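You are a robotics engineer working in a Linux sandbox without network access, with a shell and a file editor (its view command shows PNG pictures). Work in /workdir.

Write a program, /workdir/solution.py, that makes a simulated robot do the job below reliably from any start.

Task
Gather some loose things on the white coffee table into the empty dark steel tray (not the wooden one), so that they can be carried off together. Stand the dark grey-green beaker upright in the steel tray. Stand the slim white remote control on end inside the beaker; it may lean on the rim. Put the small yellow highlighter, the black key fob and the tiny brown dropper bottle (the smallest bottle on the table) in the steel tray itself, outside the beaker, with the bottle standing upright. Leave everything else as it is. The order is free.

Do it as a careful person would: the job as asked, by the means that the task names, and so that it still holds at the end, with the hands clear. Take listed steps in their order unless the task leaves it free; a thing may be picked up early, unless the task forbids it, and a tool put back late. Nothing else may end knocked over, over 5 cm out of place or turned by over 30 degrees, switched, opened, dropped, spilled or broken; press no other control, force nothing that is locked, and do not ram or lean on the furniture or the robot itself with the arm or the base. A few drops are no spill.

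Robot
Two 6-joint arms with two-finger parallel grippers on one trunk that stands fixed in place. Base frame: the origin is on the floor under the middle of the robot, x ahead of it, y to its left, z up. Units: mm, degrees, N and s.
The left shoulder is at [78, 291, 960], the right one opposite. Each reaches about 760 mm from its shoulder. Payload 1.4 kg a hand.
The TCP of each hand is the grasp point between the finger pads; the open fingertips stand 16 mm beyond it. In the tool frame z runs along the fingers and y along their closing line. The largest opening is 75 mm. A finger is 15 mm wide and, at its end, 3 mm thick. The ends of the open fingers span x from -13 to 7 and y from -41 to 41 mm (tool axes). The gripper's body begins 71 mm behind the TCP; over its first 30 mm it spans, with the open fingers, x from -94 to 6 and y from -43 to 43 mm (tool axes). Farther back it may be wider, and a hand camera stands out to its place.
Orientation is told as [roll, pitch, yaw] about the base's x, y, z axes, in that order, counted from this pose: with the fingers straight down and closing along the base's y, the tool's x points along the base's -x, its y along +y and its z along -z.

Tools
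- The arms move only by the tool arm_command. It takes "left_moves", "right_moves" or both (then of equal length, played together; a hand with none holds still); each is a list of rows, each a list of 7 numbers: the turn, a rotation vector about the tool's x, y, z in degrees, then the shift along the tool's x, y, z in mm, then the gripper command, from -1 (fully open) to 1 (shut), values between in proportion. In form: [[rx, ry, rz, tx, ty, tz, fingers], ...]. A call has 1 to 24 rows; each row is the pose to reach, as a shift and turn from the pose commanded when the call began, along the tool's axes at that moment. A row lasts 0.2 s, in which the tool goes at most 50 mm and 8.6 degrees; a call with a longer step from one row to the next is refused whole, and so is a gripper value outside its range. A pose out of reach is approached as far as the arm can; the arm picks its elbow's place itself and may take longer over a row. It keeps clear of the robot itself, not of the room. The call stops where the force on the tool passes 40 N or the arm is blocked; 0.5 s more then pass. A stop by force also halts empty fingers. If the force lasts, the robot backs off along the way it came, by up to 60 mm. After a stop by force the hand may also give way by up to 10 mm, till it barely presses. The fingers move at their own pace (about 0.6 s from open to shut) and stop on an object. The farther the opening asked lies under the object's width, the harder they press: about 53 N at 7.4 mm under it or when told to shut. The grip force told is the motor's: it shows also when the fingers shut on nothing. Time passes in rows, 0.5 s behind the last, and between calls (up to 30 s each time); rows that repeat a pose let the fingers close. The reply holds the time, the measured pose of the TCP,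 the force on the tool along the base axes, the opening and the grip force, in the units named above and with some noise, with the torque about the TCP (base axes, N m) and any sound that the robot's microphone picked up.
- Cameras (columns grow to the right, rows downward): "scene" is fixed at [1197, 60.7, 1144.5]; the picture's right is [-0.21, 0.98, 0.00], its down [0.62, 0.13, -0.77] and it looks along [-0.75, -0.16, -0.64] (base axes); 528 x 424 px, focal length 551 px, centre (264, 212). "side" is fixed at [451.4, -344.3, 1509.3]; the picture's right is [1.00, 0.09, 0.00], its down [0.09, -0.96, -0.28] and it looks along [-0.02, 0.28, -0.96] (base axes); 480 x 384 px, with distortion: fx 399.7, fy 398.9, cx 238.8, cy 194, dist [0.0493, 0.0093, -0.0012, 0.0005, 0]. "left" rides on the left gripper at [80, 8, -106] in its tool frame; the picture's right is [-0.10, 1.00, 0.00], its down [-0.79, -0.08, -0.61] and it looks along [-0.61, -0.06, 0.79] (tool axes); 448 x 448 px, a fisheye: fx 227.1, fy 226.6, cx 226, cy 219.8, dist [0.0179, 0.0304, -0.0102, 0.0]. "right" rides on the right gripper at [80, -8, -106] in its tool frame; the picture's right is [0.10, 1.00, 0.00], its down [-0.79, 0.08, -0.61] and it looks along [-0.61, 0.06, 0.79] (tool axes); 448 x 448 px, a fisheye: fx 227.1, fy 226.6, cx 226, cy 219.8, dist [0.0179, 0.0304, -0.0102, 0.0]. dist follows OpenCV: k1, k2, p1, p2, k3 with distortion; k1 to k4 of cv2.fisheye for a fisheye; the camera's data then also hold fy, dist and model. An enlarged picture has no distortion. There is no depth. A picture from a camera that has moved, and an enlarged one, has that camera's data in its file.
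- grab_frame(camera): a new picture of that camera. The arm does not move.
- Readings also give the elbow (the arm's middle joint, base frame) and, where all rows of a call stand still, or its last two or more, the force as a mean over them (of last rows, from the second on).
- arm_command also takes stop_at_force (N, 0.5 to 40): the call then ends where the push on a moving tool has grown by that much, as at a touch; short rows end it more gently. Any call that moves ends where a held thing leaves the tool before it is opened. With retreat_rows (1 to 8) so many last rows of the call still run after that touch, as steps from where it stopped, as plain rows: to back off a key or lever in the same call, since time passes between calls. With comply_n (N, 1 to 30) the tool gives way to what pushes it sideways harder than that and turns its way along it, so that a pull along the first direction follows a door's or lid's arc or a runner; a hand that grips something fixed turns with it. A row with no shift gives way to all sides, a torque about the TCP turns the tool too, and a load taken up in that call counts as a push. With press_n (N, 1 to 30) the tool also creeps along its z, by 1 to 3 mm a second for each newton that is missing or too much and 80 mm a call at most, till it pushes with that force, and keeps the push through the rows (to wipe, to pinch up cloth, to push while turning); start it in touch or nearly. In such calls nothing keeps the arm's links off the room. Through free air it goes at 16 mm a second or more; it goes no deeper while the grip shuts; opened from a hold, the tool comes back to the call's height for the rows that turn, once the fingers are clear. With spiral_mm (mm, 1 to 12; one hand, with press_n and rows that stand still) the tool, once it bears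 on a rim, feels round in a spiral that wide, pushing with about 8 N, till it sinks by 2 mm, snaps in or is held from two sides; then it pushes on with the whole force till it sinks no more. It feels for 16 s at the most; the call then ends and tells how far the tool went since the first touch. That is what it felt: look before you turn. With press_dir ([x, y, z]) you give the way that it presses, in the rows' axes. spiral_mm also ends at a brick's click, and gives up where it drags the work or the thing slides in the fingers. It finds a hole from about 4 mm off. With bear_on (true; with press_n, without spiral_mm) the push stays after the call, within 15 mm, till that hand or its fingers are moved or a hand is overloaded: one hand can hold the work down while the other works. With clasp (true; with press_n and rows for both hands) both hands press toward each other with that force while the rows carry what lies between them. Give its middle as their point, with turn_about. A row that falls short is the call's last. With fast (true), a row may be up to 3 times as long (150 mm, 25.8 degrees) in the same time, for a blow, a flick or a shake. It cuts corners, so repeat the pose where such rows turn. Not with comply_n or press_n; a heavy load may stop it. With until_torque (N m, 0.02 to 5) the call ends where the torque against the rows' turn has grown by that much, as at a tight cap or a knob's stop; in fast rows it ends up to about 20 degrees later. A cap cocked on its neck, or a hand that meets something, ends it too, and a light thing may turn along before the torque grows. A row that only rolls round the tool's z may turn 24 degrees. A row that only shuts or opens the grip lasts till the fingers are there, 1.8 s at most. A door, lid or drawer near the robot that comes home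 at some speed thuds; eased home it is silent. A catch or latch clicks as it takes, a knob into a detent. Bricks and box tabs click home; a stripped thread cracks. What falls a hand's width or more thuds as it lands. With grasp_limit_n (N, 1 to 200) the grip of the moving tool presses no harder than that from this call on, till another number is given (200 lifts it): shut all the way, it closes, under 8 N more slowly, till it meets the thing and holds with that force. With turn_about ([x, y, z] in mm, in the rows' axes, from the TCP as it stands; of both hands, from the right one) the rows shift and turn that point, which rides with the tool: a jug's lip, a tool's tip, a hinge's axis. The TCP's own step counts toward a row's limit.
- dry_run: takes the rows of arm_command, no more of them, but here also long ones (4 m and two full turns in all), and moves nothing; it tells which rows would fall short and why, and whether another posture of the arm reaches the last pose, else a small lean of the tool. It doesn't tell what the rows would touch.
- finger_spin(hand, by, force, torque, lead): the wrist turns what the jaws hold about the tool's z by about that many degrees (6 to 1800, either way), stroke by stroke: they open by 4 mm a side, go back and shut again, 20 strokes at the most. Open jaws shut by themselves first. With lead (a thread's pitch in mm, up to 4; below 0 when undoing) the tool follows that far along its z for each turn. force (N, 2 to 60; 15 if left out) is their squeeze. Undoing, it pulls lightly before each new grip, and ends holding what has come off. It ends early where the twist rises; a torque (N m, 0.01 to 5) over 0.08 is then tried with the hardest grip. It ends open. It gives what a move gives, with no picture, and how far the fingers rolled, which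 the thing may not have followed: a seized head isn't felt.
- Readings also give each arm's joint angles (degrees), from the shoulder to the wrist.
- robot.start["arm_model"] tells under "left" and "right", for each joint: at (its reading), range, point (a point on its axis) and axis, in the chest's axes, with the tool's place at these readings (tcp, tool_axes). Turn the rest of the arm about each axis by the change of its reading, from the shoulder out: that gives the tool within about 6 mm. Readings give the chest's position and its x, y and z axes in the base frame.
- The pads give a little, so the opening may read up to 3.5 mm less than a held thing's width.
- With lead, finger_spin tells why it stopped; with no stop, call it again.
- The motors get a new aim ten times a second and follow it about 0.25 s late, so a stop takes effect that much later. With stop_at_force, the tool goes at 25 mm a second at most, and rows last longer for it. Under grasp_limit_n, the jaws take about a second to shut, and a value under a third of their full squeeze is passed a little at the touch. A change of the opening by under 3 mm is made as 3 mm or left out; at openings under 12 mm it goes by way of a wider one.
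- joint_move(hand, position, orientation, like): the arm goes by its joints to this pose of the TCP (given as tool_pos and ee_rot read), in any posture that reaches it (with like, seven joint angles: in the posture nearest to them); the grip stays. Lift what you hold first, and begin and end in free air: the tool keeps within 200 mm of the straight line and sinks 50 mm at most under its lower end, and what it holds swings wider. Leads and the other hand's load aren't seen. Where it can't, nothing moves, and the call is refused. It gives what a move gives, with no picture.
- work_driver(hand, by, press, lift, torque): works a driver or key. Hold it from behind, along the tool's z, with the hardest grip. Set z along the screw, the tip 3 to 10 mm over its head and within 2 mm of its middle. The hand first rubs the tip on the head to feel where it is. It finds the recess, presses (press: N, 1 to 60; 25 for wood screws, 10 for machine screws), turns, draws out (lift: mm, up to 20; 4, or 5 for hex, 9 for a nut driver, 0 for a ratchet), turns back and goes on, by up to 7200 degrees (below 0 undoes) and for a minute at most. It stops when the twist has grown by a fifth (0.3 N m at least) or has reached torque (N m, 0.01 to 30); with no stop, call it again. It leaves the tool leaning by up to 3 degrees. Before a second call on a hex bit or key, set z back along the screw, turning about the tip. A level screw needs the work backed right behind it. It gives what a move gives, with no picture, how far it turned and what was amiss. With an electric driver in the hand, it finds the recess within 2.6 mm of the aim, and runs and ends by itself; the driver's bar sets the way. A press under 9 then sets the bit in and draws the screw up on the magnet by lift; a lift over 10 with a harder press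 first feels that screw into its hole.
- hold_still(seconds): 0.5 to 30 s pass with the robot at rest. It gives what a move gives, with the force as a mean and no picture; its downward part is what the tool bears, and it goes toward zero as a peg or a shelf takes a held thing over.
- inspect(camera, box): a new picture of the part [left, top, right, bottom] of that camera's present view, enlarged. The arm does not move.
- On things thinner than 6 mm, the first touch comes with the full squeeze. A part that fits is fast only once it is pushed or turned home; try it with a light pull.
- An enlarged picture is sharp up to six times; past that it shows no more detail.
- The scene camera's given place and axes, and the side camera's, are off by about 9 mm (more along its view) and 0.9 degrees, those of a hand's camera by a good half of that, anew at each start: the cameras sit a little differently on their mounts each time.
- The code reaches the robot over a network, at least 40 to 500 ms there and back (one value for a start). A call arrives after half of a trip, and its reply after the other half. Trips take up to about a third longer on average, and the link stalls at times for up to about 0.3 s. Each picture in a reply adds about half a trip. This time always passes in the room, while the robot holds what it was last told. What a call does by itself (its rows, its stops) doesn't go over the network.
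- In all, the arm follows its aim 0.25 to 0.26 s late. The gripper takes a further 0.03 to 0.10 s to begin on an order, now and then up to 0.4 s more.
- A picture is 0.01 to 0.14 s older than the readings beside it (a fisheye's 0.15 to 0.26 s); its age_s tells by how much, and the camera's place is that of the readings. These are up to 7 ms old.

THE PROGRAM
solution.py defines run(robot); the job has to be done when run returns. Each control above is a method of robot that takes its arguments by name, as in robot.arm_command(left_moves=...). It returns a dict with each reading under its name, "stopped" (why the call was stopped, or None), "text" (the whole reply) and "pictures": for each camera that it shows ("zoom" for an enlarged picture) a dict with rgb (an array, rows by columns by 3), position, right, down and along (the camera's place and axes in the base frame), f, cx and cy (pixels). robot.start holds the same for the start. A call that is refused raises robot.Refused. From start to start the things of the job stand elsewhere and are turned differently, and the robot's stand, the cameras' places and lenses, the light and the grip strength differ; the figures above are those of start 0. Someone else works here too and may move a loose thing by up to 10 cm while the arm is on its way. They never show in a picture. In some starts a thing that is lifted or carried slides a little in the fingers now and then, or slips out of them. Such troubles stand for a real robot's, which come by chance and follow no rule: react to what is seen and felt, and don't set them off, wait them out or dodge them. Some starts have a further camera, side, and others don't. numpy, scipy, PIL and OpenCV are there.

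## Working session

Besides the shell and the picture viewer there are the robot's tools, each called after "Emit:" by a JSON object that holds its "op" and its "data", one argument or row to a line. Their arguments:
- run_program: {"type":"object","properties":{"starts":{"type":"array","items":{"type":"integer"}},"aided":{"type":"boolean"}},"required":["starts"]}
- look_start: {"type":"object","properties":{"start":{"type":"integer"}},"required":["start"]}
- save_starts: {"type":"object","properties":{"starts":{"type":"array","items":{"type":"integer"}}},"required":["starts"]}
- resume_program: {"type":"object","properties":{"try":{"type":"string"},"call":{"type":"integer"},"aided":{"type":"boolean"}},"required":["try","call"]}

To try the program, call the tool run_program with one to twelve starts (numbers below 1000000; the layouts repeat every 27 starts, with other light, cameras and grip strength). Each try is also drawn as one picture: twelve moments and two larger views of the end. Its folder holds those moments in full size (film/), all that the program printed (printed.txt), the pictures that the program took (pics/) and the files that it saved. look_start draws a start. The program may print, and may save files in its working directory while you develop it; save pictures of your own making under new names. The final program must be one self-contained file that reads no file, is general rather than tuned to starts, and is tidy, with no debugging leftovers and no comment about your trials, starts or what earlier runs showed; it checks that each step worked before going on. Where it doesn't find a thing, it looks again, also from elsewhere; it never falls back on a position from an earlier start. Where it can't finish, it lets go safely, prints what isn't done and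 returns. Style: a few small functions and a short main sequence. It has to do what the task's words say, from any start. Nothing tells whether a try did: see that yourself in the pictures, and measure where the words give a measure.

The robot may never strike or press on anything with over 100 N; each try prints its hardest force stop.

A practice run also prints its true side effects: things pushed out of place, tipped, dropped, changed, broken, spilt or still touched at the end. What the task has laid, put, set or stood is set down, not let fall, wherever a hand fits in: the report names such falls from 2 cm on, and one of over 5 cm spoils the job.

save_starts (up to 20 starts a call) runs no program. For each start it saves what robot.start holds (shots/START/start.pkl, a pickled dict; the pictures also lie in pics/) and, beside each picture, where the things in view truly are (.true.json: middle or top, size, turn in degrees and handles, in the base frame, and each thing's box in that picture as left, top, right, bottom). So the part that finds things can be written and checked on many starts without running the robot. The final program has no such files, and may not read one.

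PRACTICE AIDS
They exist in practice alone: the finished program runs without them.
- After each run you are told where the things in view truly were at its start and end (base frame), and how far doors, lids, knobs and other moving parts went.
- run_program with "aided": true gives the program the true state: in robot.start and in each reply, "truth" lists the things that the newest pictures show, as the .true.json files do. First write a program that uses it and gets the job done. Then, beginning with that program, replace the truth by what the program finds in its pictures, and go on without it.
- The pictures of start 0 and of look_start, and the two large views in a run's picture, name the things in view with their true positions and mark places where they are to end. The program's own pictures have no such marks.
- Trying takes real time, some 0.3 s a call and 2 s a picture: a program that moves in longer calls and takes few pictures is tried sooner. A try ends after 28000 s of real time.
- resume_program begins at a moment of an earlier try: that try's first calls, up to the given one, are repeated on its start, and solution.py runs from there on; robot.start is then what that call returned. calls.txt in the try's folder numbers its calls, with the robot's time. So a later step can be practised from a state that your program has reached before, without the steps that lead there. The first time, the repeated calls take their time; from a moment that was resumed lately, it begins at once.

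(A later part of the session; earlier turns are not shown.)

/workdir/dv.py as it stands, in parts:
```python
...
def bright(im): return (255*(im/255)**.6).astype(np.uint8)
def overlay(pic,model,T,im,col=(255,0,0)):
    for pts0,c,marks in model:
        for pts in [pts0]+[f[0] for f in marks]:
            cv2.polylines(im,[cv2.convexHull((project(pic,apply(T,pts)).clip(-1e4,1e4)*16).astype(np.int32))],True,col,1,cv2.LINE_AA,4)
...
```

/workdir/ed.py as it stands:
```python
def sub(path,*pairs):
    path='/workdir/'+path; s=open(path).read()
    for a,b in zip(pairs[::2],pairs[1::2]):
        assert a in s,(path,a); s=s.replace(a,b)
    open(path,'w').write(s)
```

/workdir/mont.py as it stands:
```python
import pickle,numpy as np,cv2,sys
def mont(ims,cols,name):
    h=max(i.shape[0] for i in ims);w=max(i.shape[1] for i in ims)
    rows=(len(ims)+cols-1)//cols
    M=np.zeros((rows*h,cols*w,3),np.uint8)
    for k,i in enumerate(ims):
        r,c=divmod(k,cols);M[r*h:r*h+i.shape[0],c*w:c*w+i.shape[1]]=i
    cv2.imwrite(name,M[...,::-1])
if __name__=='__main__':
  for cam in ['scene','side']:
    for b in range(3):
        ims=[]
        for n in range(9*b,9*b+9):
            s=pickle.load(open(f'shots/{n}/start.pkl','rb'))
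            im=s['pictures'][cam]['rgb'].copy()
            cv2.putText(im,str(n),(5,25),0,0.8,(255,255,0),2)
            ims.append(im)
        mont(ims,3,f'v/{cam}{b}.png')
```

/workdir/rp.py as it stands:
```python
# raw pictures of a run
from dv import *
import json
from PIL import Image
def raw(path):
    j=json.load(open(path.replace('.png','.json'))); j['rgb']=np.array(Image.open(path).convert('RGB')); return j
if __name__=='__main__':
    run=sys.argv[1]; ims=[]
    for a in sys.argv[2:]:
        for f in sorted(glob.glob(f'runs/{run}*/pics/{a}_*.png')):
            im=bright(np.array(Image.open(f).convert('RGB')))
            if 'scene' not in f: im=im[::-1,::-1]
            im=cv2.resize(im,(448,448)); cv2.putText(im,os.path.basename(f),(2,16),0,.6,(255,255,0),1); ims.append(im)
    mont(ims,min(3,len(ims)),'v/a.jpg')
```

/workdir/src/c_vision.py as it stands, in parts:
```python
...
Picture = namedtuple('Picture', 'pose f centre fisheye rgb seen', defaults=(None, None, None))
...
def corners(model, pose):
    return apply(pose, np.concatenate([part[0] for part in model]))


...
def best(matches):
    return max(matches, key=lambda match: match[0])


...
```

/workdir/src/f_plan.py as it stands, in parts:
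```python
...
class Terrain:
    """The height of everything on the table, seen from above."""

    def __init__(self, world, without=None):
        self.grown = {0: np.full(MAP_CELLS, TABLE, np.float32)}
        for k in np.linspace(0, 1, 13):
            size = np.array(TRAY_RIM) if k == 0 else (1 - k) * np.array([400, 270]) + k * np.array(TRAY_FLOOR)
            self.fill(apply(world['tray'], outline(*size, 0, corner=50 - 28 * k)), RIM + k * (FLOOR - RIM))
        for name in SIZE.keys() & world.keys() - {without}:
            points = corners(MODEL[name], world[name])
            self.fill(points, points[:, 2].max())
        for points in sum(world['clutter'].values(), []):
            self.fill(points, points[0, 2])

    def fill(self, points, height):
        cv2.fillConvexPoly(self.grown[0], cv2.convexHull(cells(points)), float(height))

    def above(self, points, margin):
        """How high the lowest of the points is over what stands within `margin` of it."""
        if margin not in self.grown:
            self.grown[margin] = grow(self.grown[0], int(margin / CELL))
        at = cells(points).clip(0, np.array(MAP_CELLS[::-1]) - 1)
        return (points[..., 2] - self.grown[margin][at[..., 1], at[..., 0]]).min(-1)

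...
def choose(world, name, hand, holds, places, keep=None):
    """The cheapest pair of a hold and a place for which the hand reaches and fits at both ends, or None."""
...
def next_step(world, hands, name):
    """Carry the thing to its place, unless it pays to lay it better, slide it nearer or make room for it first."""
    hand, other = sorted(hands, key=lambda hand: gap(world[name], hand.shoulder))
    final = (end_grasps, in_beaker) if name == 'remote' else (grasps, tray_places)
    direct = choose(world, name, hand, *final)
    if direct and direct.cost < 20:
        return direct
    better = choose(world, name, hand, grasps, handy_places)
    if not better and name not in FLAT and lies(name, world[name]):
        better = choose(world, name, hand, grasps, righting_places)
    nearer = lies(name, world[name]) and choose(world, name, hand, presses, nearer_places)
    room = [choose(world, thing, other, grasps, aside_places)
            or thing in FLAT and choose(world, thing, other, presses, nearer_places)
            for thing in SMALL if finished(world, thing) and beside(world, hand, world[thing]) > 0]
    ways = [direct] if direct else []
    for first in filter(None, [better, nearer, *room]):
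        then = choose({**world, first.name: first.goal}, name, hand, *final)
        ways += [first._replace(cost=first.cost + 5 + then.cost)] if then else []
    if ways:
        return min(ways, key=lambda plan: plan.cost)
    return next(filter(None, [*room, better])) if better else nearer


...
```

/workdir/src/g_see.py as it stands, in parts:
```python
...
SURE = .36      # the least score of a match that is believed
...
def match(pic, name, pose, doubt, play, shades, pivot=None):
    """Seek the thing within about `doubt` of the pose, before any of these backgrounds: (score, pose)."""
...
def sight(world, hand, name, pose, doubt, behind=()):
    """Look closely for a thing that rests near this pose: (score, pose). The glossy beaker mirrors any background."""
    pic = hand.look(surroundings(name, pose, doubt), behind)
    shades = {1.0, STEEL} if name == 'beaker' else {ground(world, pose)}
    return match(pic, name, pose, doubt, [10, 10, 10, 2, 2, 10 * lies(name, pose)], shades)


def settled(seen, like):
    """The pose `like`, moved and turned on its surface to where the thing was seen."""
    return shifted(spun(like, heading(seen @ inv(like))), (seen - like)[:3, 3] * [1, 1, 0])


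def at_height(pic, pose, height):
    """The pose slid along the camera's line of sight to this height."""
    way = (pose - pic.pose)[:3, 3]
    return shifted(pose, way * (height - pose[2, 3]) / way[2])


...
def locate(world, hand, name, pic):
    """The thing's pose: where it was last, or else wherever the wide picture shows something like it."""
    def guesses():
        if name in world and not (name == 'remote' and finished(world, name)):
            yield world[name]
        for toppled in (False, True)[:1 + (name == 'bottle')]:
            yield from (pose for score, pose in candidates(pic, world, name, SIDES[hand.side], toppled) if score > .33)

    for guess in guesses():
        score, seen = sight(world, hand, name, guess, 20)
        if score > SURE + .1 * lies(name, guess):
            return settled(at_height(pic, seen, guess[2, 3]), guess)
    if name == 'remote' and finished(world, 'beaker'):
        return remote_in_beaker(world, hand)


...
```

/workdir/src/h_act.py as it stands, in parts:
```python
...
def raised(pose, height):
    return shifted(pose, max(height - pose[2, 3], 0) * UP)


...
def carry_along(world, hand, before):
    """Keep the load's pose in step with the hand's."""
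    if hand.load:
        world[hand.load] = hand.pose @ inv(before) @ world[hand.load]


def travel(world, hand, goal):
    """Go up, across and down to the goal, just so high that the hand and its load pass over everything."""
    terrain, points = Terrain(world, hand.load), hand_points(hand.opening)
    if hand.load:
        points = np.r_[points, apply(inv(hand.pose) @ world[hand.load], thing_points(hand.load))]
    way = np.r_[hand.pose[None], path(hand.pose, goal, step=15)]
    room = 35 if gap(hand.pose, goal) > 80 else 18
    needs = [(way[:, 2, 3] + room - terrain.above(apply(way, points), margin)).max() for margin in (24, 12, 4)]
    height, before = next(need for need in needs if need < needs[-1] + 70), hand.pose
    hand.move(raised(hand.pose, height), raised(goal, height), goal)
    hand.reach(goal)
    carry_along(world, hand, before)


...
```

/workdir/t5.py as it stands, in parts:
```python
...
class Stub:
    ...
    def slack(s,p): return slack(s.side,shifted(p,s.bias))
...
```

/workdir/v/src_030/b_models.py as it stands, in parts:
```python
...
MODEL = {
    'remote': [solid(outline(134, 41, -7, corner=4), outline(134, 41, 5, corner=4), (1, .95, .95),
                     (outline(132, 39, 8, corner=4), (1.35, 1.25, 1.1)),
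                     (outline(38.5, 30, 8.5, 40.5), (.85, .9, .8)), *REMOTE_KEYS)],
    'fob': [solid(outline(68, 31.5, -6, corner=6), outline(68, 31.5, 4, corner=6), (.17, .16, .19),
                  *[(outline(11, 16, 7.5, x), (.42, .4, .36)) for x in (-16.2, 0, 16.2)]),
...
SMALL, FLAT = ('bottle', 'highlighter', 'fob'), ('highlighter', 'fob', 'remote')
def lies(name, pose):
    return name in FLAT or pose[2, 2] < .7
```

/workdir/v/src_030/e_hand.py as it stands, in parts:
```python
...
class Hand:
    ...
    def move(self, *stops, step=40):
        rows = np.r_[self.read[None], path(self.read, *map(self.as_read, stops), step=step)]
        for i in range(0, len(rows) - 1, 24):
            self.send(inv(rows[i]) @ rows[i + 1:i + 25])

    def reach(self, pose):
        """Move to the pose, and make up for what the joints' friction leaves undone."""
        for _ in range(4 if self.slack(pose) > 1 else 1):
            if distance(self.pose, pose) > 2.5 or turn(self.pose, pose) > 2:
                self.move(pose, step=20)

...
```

```bash
cd /workdir && ls runs | tr '\n' ' '; sed -n 1,40p runs/028_start162/out.txt
```

```text
003_start0 004_start1 005_start0 006_start11 006_start13 006_start17 006_start2 006_start5 006_start9 007_start15 007_start17 007_start9 008_start9 009_start17 009_start9 010_start15 010_start9 011_start19 011_start5 012_start1 013_start1 014_start18 015_start2 015_start6 016_start2 017_start2 018_start10 018_start12 018_start18 018_start6 019_start54 019_start62 019_start64 019_start66 021_start67 021_start70 021_start75 021_start91 022_start122 022_start125 022_start128 022_start130 023_start122 023_start125 023_start130 023_start91 024_start56 024_start57 024_start59 024_start83 025_start139 025_start141 025_start142 025_start144 025_start146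 025_start158 026_start135 026_start136 026_start150 026_start153 026_start154 026_start159 026_start160 026_start161 027_start56 027_start59 027_start60 027_start61 027_start63 027_start65 028_start162 028_start163 028_start170 028_start172 028_start174 028_start175 028_start178 028_start179 028_start183 028_start185 029_start172 030_start200 030_start201 030_start202 030_start203 030_start204 030_start205 030_start206 030_start207 030_start208 030_start209 030_start210 030_start211 031_start200 031_start207 032_start207 033_start207 right mount [-5.0 -3.0 -5.7]
left mount [9.9 -0.2 -10.5]
 #0 c12 tray 0.64 [603 -98 473 -3 -4 1]
    right afar 0.47 [607 -118 473 0 -0 0] bias [-23.4 33.3 1.0] [2.8 3.8 -0.9] 
  #1 c15 locate beak 0.84 [620 -375 473 0 -0 -0] d[3.0 -1.0 -5.6 0.4 -0.2 -0.0] 
  #2 c17 locate remo 0.75 [478 -381 427 -1 -1 -118] d[0.6 -1.1 -7.0 -0.3 1.2 -0.2] 
 #3 c23 tray 0.61 [610 -109 480 -1 -5 0]
    left afar 0.44 [606 -117 473 0 -0 0] bias [-20.6 11.9 -4.5] [0.7 4.6 0.1] 
  #4 c26 locate fob 0.76 [637 110 435 1 2 42] d[-0.5 -0.3 2.0 -0.9 2.1 -0.6] 
  #5 c28 locate high 0.77 [455 185 435 -1 2 -32] d[-0.4 -1.1 3.6 0.5 2.3 1.6] 
  #6 c30 locate bott 0.54 [444 117 462 0 2 -0] d[-1.1 -1.5 1.4 0.2 2.4 -0.0] 
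c30 t141 PLAN left bottle tray_places cost 10 from [439 120 462 0 -30 -30] to [496 -50 466 0 -30 -30]
  #7 c37 approach bott 0.54 [458 111 453 4 8 -0] d[13.5 -5.8 -8.0 4.3 8.1 -0.1] 
  c46 lower [439 120 462 0 -30 -31] off [0.4 -0.2 -0.3] free slack 20 -48/6 -26/6 -1/4 -3/3 -3/3 -5/5
  #8 c50 check_load bott 0.52 [430 124 506 3 4 -0] in[5 -0 -4 16 25 34]>[7 -0 14 20 29 35] op 26.2 
   replan cost 9 hand [483 -53 450 -1 -35 -30] thing [481 -52 464 -0 -0 -1] bias [-13.9 9.0 -8.5]
  #9 afar 0.35 [606 -118 473 0 -0 0]
  #10 c55 check_load bott 0.48 [482 -53 525 -1 0 -1] in[6 -0 14 20 29 35]>[7 -0 13 19 29 35] op 26.2 
   replan cost 7 hand [482 -53 450 -0 -35 -31] thing [481 -52 464 -0 0 -1] bias [-13.9 9.0 -8.5]
  c62 lower [482 -53 450 -0 -35 -31] off [2.7 -1.8 17.7] touch slack 9 -17/6 -22/4 -3/6 -1/6 0/1 0/-5
  #11 c67 confirm bott 0.63 [481 -55 483 -5 -3 -1] d[0.4 -2.5 18.9 -4.6 -3.2 0.0] 
c70 t265 PLAN right bottle aside_places cost 28 from [476 -56 467 0 -15 14] to [496 -182 467 0 -15 -6]
  #12 c75 approach bott 0.60 [491 -40 466 2 4 -1] d[9.7 15.0 1.7 2.0 3.9 0.0] 
  c84 lower [476 -56 467 0 -20 14] off [0.5 0.7 -0.1] free slack 8 -48/6 0/4 -22/9 -4/9 -4/6 -4/5 -2/9
  #13 c88 check_load bott 0.54 [473 -62 494 -0 1 -0] in[5 0 -4 -5 19 -16]>[5 -0 -4 -4 19 -16] op 26.5 
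   replan cost 0 hand [497 -178 467 -1 -20 -45] thing [501 -182 465 0 -0 -60] bias [-18.6 40.8 1.8]
  #14 afar 0.37 [604 -118 473 0 -0 0]
  #15 c93 check_load bott 0.51 [502 -184 526 0 -1 -61] in[5 -0 -4 -4 19 -16]>[6 0 -4 -4 19 -16] op 26.5 
   replan cost 0 hand [496 -177 467 -1 -19 -45] thing [501 -182 464 0 -0 -61] bias [-18.6 40.8 1.8]
  c107 lower [496 -177 467 -1 -19 -45] off [2.8 1.4 -1.3] touch slack 16 -3/5 -1/2 -4/3 -3/7 -2/4 -1/6 0/6 0/-2
  #16 c112 confirm bott 0.62 [500 -180 459 -2 5 -60] d[-1.3 2.2 -5.8 3.9 4.1 0.5] 
c114 t405 PLAN left highlighter tray_places cost 18 from [451 188 445 9 -20 -35] to [478 -64 455 9 -33 -83]
  #17 c119 approach high 0.66 [458 187 436 1 3 -33] d[2.9 0.4 5.1 2.2 1.9 -0.1] 
  c133 lower [451 188 445 9 -20 -35] off [0.9 -0.1 7.4] touch slack 22 -16/3 -2/3 -4/4 -3/6 -0/9 -1/16 -0/17 1/9
  #18 c137 check_load high 0.63 [446 190 459 -1 3 -33] in[1 -0 -15 -8 20 -0]>[-5 -1 -21 -9 23 -1] op 21.0 
   replan cost 4 hand [476 -67 459 14 -29 -85] thing [481 -72 438 4 -7 -80] bias [-12.9 9.1 -6.8]
  #19 afar 0.33 [606 -118 473 0 -0 0]
   replan cost 4 hand [476 -67 459 14 -29 -85] thing [481 -72 438 4 -7 -80] bias [-12.9 9.1 -6.8]
  c150 lower [476 -67 459 14 -29 -85] off [2.5 -2.7 13.0] touch slack 10 -19/6 -4/6 -2/6 -2/5 -1/8 -1/8 -1/9 2/-4
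  #20 c155 confirm high 0.72 [482 -68 450 -1 5 -80] d[1.1 4.2 15.3 4.6 1.6 0.5] 
```

```bash
cd /workdir && cat > t40.py <<'E'
import glob,re,collections,numpy as np
D=collections.defaultdict(list)
for f in sorted(glob.glob('runs/02[5-9]*/out.txt')):
    for l in open(f):
        m=re.match(r'\s+#(\d+) c\d+ (\w+) (\w+) (-?[\d.]+) \[([^\]]*)\]',l)
        if m and m[2]!='tray' : D[m[2],m[3]].append(float(m[4]))
for k,v in sorted(D.items()):
    v=np.sort(v); print(k,len(v),np.round(v[:8],2),'med',np.median(v))
E
python t40.py; grep -h "fell short" runs/02[5-9]*/out.txt | cut -c1-200 | head; ls runs/030_start207/pics | grep png | tail -30 | tr '\n' ' '
```

```text
('approach', 'beak') 31 [0.15 0.5  0.52 0.52 0.53 0.59 0.62 0.64] med 0.67
('approach', 'bott') 68 [0.24 0.27 0.28 0.3  0.32 0.33 0.35 0.36] med 0.595
('approach', 'fob') 48 [0.46 0.54 0.54 0.55 0.55 0.56 0.56 0.56] med 0.6
('approach', 'high') 35 [0.02 0.24 0.52 0.57 0.59 0.59 0.6  0.61] med 0.65
('approach', 'remo') 45 [0.16 0.19 0.51 0.58 0.63 0.64 0.68 0.7 ] med 0.77
('check_load', 'beak') 53 [0.3  0.31 0.34 0.34 0.35 0.36 0.36 0.37] med 0.49
('check_load', 'bott') 95 [0.   0.28 0.32 0.35 0.37 0.39 0.39 0.42] med 0.49
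('check_load', 'fob') 11 [0.31 0.51 0.55 0.55 0.6  0.6  0.64 0.64] med 0.6
('check_load', 'high') 18 [0.45 0.49 0.49 0.5  0.52 0.52 0.53 0.53] med 0.565
('check_load', 'remo') 95 [0.42 0.47 0.47 0.47 0.48 0.49 0.49 0.49] med 0.55
('confirm', 'beak') 26 [0.66 0.66 0.68 0.69 0.69 0.69 0.7  0.7 ] med 0.72
('confirm', 'bott') 43 [0.13 0.34 0.43 0.44 0.48 0.51 0.52 0.52] med 0.58
('confirm', 'fob') 45 [0.04 0.4  0.45 0.46 0.47 0.49 0.5  0.51] med 0.64
('confirm', 'high') 31 [0.   0.53 0.65 0.65 0.66 0.67 0.67 0.68] med 0.72
('confirm', 'remo') 10 [0.6  0.65 0.69 0.71 0.72 0.73 0.73 0.74] med 0.725
('insert', 'beak') 52 [0.33 0.34 0.36 0.37 0.38 0.38 0.39 0.39] med 0.525
('locate', 'beak') 64 [0.42 0.53 0.54 0.54 0.54 0.55 0.57 0.57] med 0.6699999999999999
('locate', 'bott') 170 [-0.04 -0.03  0.08  0.13  0.13  0.16  0.17  0.17] med 0.475
('locate', 'fob') 133 [-0.22 -0.03  0.1   0.13  0.16  0.16  0.17  0.17] med 0.65
('locate', 'high') 130 [0.19 0.2  0.24 0.25 0.25 0.26 0.26 0.27] med 0.71
('locate', 'remo') 82 [0.08 0.1  0.14 0.15 0.15 0.16 0.16 0.17] med 0.34
373_zoom.png 375_zoom.png 377_zoom.png 379_zoom.png 381_zoom.png 384_zoom.png 389_zoom.png 414_scene.png 435_zoom.png 445_zoom.png 468_zoom.png 476_left.png 477_scene.png 479_zoom.png 481_zoom.png 483_zoom.png 485_zoom.png 487_zoom.png 492_zoom.png 512_zoom.png 517_left.png 518_scene.png 520_zoom.png 522_zoom.png 524_zoom.png 526_zoom.png 528_zoom.png 530_zoom.png 532_zoom.png 534_zoom.png 
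```

```bash
cd /workdir && python rp.py 030_start207 517 520 522 524 526 528 530 532 534
```

```text
(no output)
```

View /workdir/v/a.jpg

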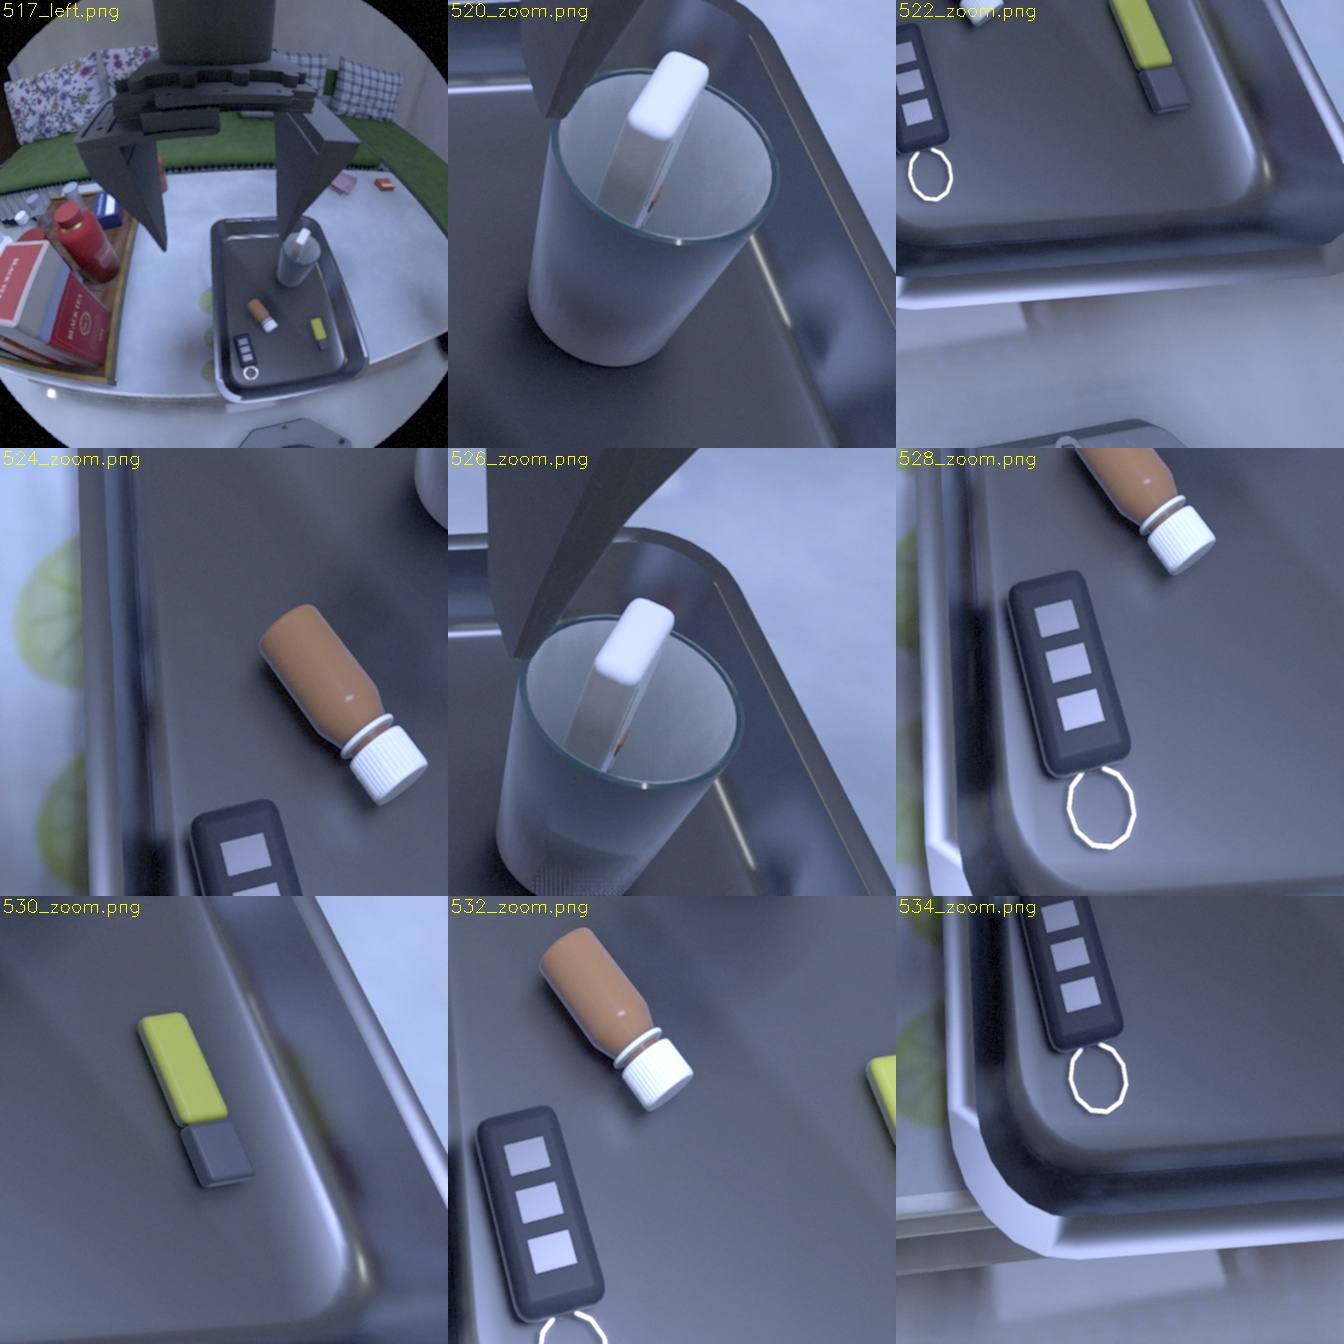

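```bash
cd /workdir && cat > t41.py <<'E'
from dv import *
ims=[]
for f in sorted(glob.glob('runs/02[5-9]*/log.pkl')):
    L=pickle.load(open(f,'rb'))
    for i,e in enumerate(L):
        if e['kind']=='locate' and e['name']=='bottle' and .3<e['score']<.47:
            pic=Picture(*e['pic']); im=bright(pic.rgb).copy(); overlay(pic,MODEL['bottle'],e['fit'],im)
            im=cv2.resize(im[::-1,::-1],(190,190),interpolation=cv2.INTER_AREA); cv2.putText(im,f"{f.split('start')[1][:-8]} #{i} {e['score']:.2f} {'L' if lies('bottle',e['fit']) else 'U'}",(2,14),0,.5,(255,255,0),1); ims.append((e['score'],im))
ims.sort(key=lambda a:a[0]); print(len(ims))
mont([i for _,i in ims],8,'v/a.jpg')
E
python t41.py
```

```text
16
```

View /workdir/v/a.jpg

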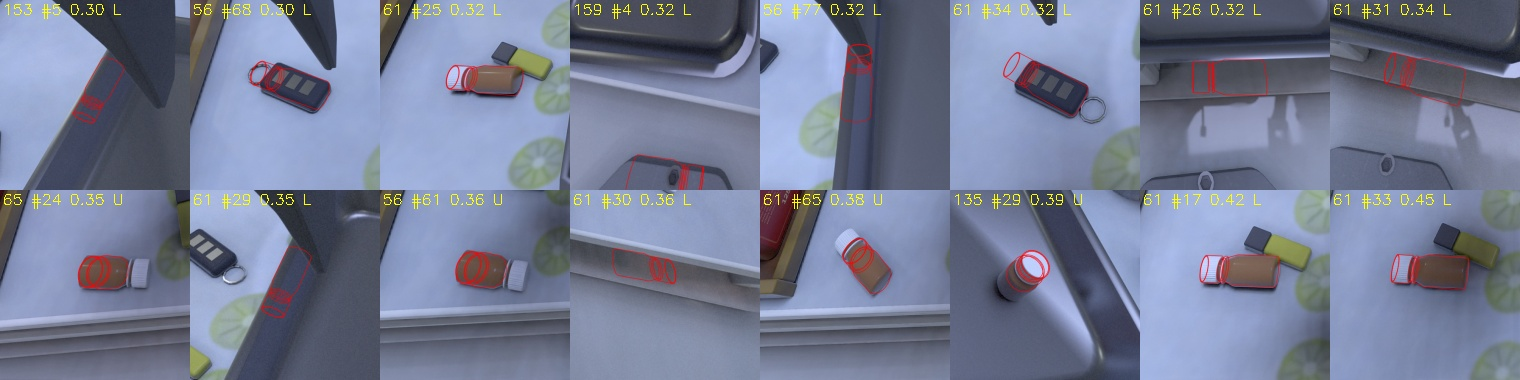

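```bash
cd /workdir && sed -e "s/e\['name'\]=='bottle' and .3<e\['score'\]<.47/e['name']!='bottle' and .33<e['score']<.53/" -e "s/MODEL\['bottle'\]/MODEL[e['name']]/" -e "s/{'L' if lies('bottle',e\['fit'\]) else 'U'}/{e['name'][:3]}/" t41.py > t42.py && python t42.py
```

```text
15
```

View /workdir/v/a.jpg

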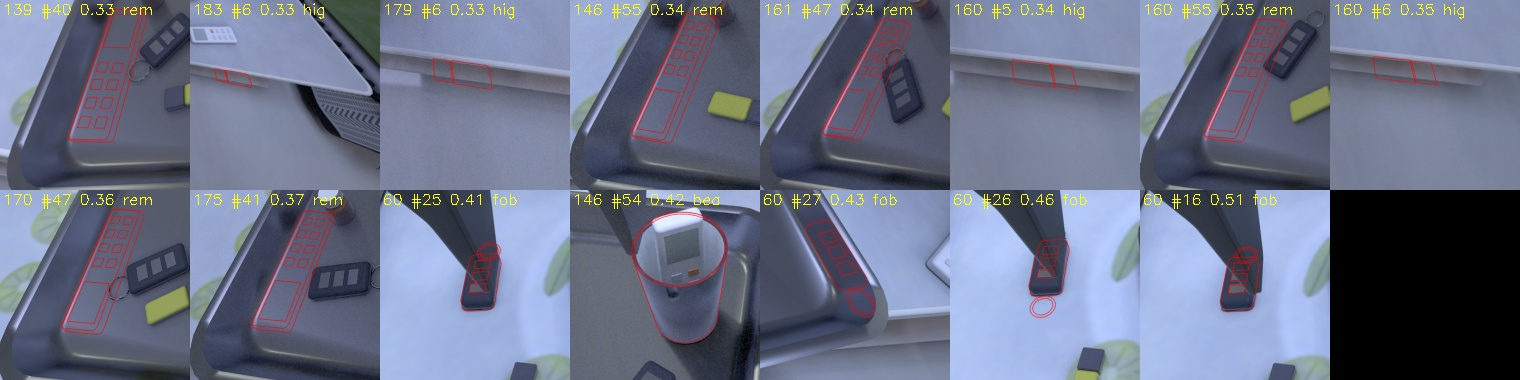

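```bash
cd /workdir
python - <<'E'
from ed import sub
sub('src/h_act.py',
"""    hand.move(raised(hand.pose, height), raised(goal, height), goal)
    hand.reach(goal)
    carry_along(world, hand, before)
""",
"""    hand.move(raised(hand.pose, height))
    if height > goal[2, 3] and hand.slack(raised(goal, height)) > 1:
        hand.move(raised(goal, height))
        hand.reach(raised(goal, height))
    hand.move(raised(goal, height), goal)
    hand.reach(goal)
    carry_along(world, hand, before)
""")
sub('src/f_plan.py',
"""    \"\"\"The height of everything on the table, seen from above.\"\"\"
""",
"""    \"\"\"The height of everything on the table, seen from above. The bottle, which tips easily, gets a wide berth.\"\"\"
""",
"""            points = corners(MODEL[name], world[name])
            self.fill(points, points[:, 2].max())
""",
"""            berth = 1.7 if name == 'bottle' and not lies(name, world[name]) else 1
            points = corners(MODEL[name], world[name] @ np.diag([berth, berth, 1, 1]))
            self.fill(points, points[:, 2].max())
""",
"""    nearer = lies(name, world[name]) and choose(world, name, hand, presses, nearer_places)
""",
"""    slides = name in FLAT or lies(name, world[name]) and not better
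    nearer = slides and choose(world, name, hand, presses, nearer_places)
""")
sub('src/g_see.py',
"""    \"\"\"The thing's pose: where it was last, or else wherever the wide picture shows something like it.\"\"\"
""",
"""    \"\"\"The thing's pose: where it was last, or else the best of the likely places that the wide picture shows.\"\"\"
""",
"""    for guess in guesses():
        score, seen = sight(world, hand, name, guess, 20)
        if score > SURE + .1 * lies(name, guess):
            return settled(at_height(pic, seen, guess[2, 3]), guess)
""",
"""    found = [(0, np.eye(4))]
    for guess in guesses():
        score, seen = sight(world, hand, name, guess, 20)
        found.append((score, settled(at_height(pic, seen, guess[2, 3]), guess)))
        if score > SURE + .12:
            break
    score, pose = best(found)
    if score > SURE + .1 * lies(name, pose):
        return pose
""")
E
nproc; (for n in $(seq 27 53); do echo $n; done | OMP_NUM_THREADS=1 xargs -P $(nproc) -n 1 python t5.py) | sort -n
```

```text
2
27: Lbot:tray(10) Lhig:near(30) Lhig:tray(24) Lfob:near(12) Rbot:asid(21) Lfob:tray(10) Rbea:tray(6) Rrem:in_b(5)  OK 10
28: Lbot:tray(7) Lfob:tray(18) Lhig:tray(24) Rbea:tray(5) Rrem:in_b(4)  OK 5
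29: Lbot:tray(6) Lhig:tray(6) Lfob:near(25) Lfob:tray(10) Rbea:tray(10) Rrem:in_b(5)  OK 7
30: Lbot:tray(5) Lhig:tray(16) Lfob:near(30) Lfob:tray(10) Rbea:tray(6) Rrem:in_b(5)  OK 4
31: Lbot:tray(5) Lhig:tray(7) Lfob:tray(12) Rbea:tray(5) Rrem:hand(17) Rrem:in_b(5)  OK 4
32: Lbot:tray(5) Lhig:tray(10) Lfob:tray(19) Rbea:tray(5) Rrem:in_b(5)  OK 2
33: Lbot:tray(5) Lhig:tray(5) Lfob:tray(14) Rbea:tray(5) Rrem:in_b(5)  OK 3
34: Lbot:tray(7) Lhig:tray(8) Lfob:near(31) Lfob:tray(18) Rbea:tray(5) Rrem:in_b(5)  OK 6
35: Lbot:tray(9) Lfob:tray(22) Lhig:tray(23) Rbea:tray(7) Rrem:hand(16) Rrem:in_b(5)  OK 9
36: Lbot:tray(6) Lhig:tray(12) Lfob:near(32) Lfob:tray(15) Rbea:tray(5) Rrem:in_b(5)  OK 7
37: Lbot:tray(20) Rbot:asid(40) Lhig:tray(29) Lfob:near(42) Rhig:near(16) Lfob:tray(48) Rbea:tray(7) Rrem:in_b(12)  OK 9
38: Lbot:tray(6) Lhig:near(20) Lhig:tray(6) Lfob:tray(20) Rbea:tray(7) Rrem:hand(18) Rrem:in_b(5)  OK 6
39: Lbot:tray(9) Lhig:near(28) Lhig:tray(11) Rbot:asid(33) Lfob:tray(20) Rbea:tray(6) Rrem:hand(24) Rrem:in_b(5)  OK 6
40: Lbot:tray(7) Lfob:tray(8) Lhig:near(38) Lhig:tray(10) Rbea:tray(6) Rrem:in_b(5)  OK 3
41: Lbot:tray(5) Lhig:tray(11) Lfob:near(22) Lfob:tray(9) Rbea:tray(6) Rrem:hand(18) Rrem:in_b(5)  OK 5
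42: Lbot:tray(6) Lhig:tray(8) Lfob:near(40) Lfob:tray(14) Rbea:tray(5) Rrem:near(17) Rrem:in_b(5)  OK 6
43: Lbot:tray(8) Lhig:tray(31) Lfob:near(47) Lfob:near(30) Lfob:tray(20) Rbea:tray(7) Rrem:hand(18) Rrem:in_b(5)  OK 8
44: Lbot:tray(10) Rbot:asid(20) Lhig:tray(10) Lfob:near(80) Rhig:near(35) Lfob:tray(12) Rbea:tray(7) Rrem:near(21) Rrem:in_b(5)  OK 8
45: Lbot:tray(6) Lhig:tray(5) Lfob:tray(12) Rbea:tray(6) Rrem:hand(16) Rrem:in_b(5)  OK 4
46: Lbot:tray(5) Lhig:tray(6) Lfob:near(21) Lfob:tray(8) Rbea:tray(6) Rrem:in_b(5)  OK 4
47: Lbot:tray(7) Lhig:tray(10) Lfob:near(82) Rbot:asid(21) Lfob:tray(11) Rbea:tray(6) Rrem:hand(18) Rrem:in_b(5)  OK 10
48: Lbot:tray(6) Lhig:tray(20) Lfob:near(23) Lfob:tray(11) Rbea:tray(5) Rrem:in_b(5)  OK 6
49: Lbot:tray(7) Lhig:tray(15) Lfob:near(26) Lfob:tray(11) Rbea:tray(7) Rrem:in_b(5)  OK 4
50: Lbot:tray(7) Lhig:tray(14) Lfob:near(35) Lfob:tray(18) Rbea:tray(5) Rrem:hand(18) Rrem:in_b(5)  OK 5
51: Lbot:tray(7) Lhig:near(18) Lhig:tray(7) Lfob:near(27) Lfob:tray(15) Rbea:tray(7) Rrem:in_b(5)  OK 5
52: Lbot:tray(7) Lhig:tray(6) Lfob:near(26) Lfob:tray(13) Rbea:tray(5) Rrem:in_b(5)  OK 4
53: Lbot:tray(5) Lfob:near(15) Lfob:tray(5) Lhig:tray(10) Rbea:tray(5) Rrem:in_b(5)  OK 4
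```

```bash
cd /workdir && python - <<'E'
from ed import sub
sub('src/h_act.py',
"""    hand.move(raised(hand.pose, height))
    if height > goal[2, 3] and hand.slack(raised(goal, height)) > 1:
        hand.move(raised(goal, height))
        hand.reach(raised(goal, height))
    hand.move(raised(goal, height), goal)
""",
"""    top = raised(goal, height)
    hand.move(raised(hand.pose, height))
    if hand.slack(top) > 1:
        hand.move(top)
        hand.reach(top)
    hand.move(top, goal)
""")
E
./use.sh; cat solution.py
```

```text
import sys; sys.path.insert(0,'/workdir')
from dev import run
```

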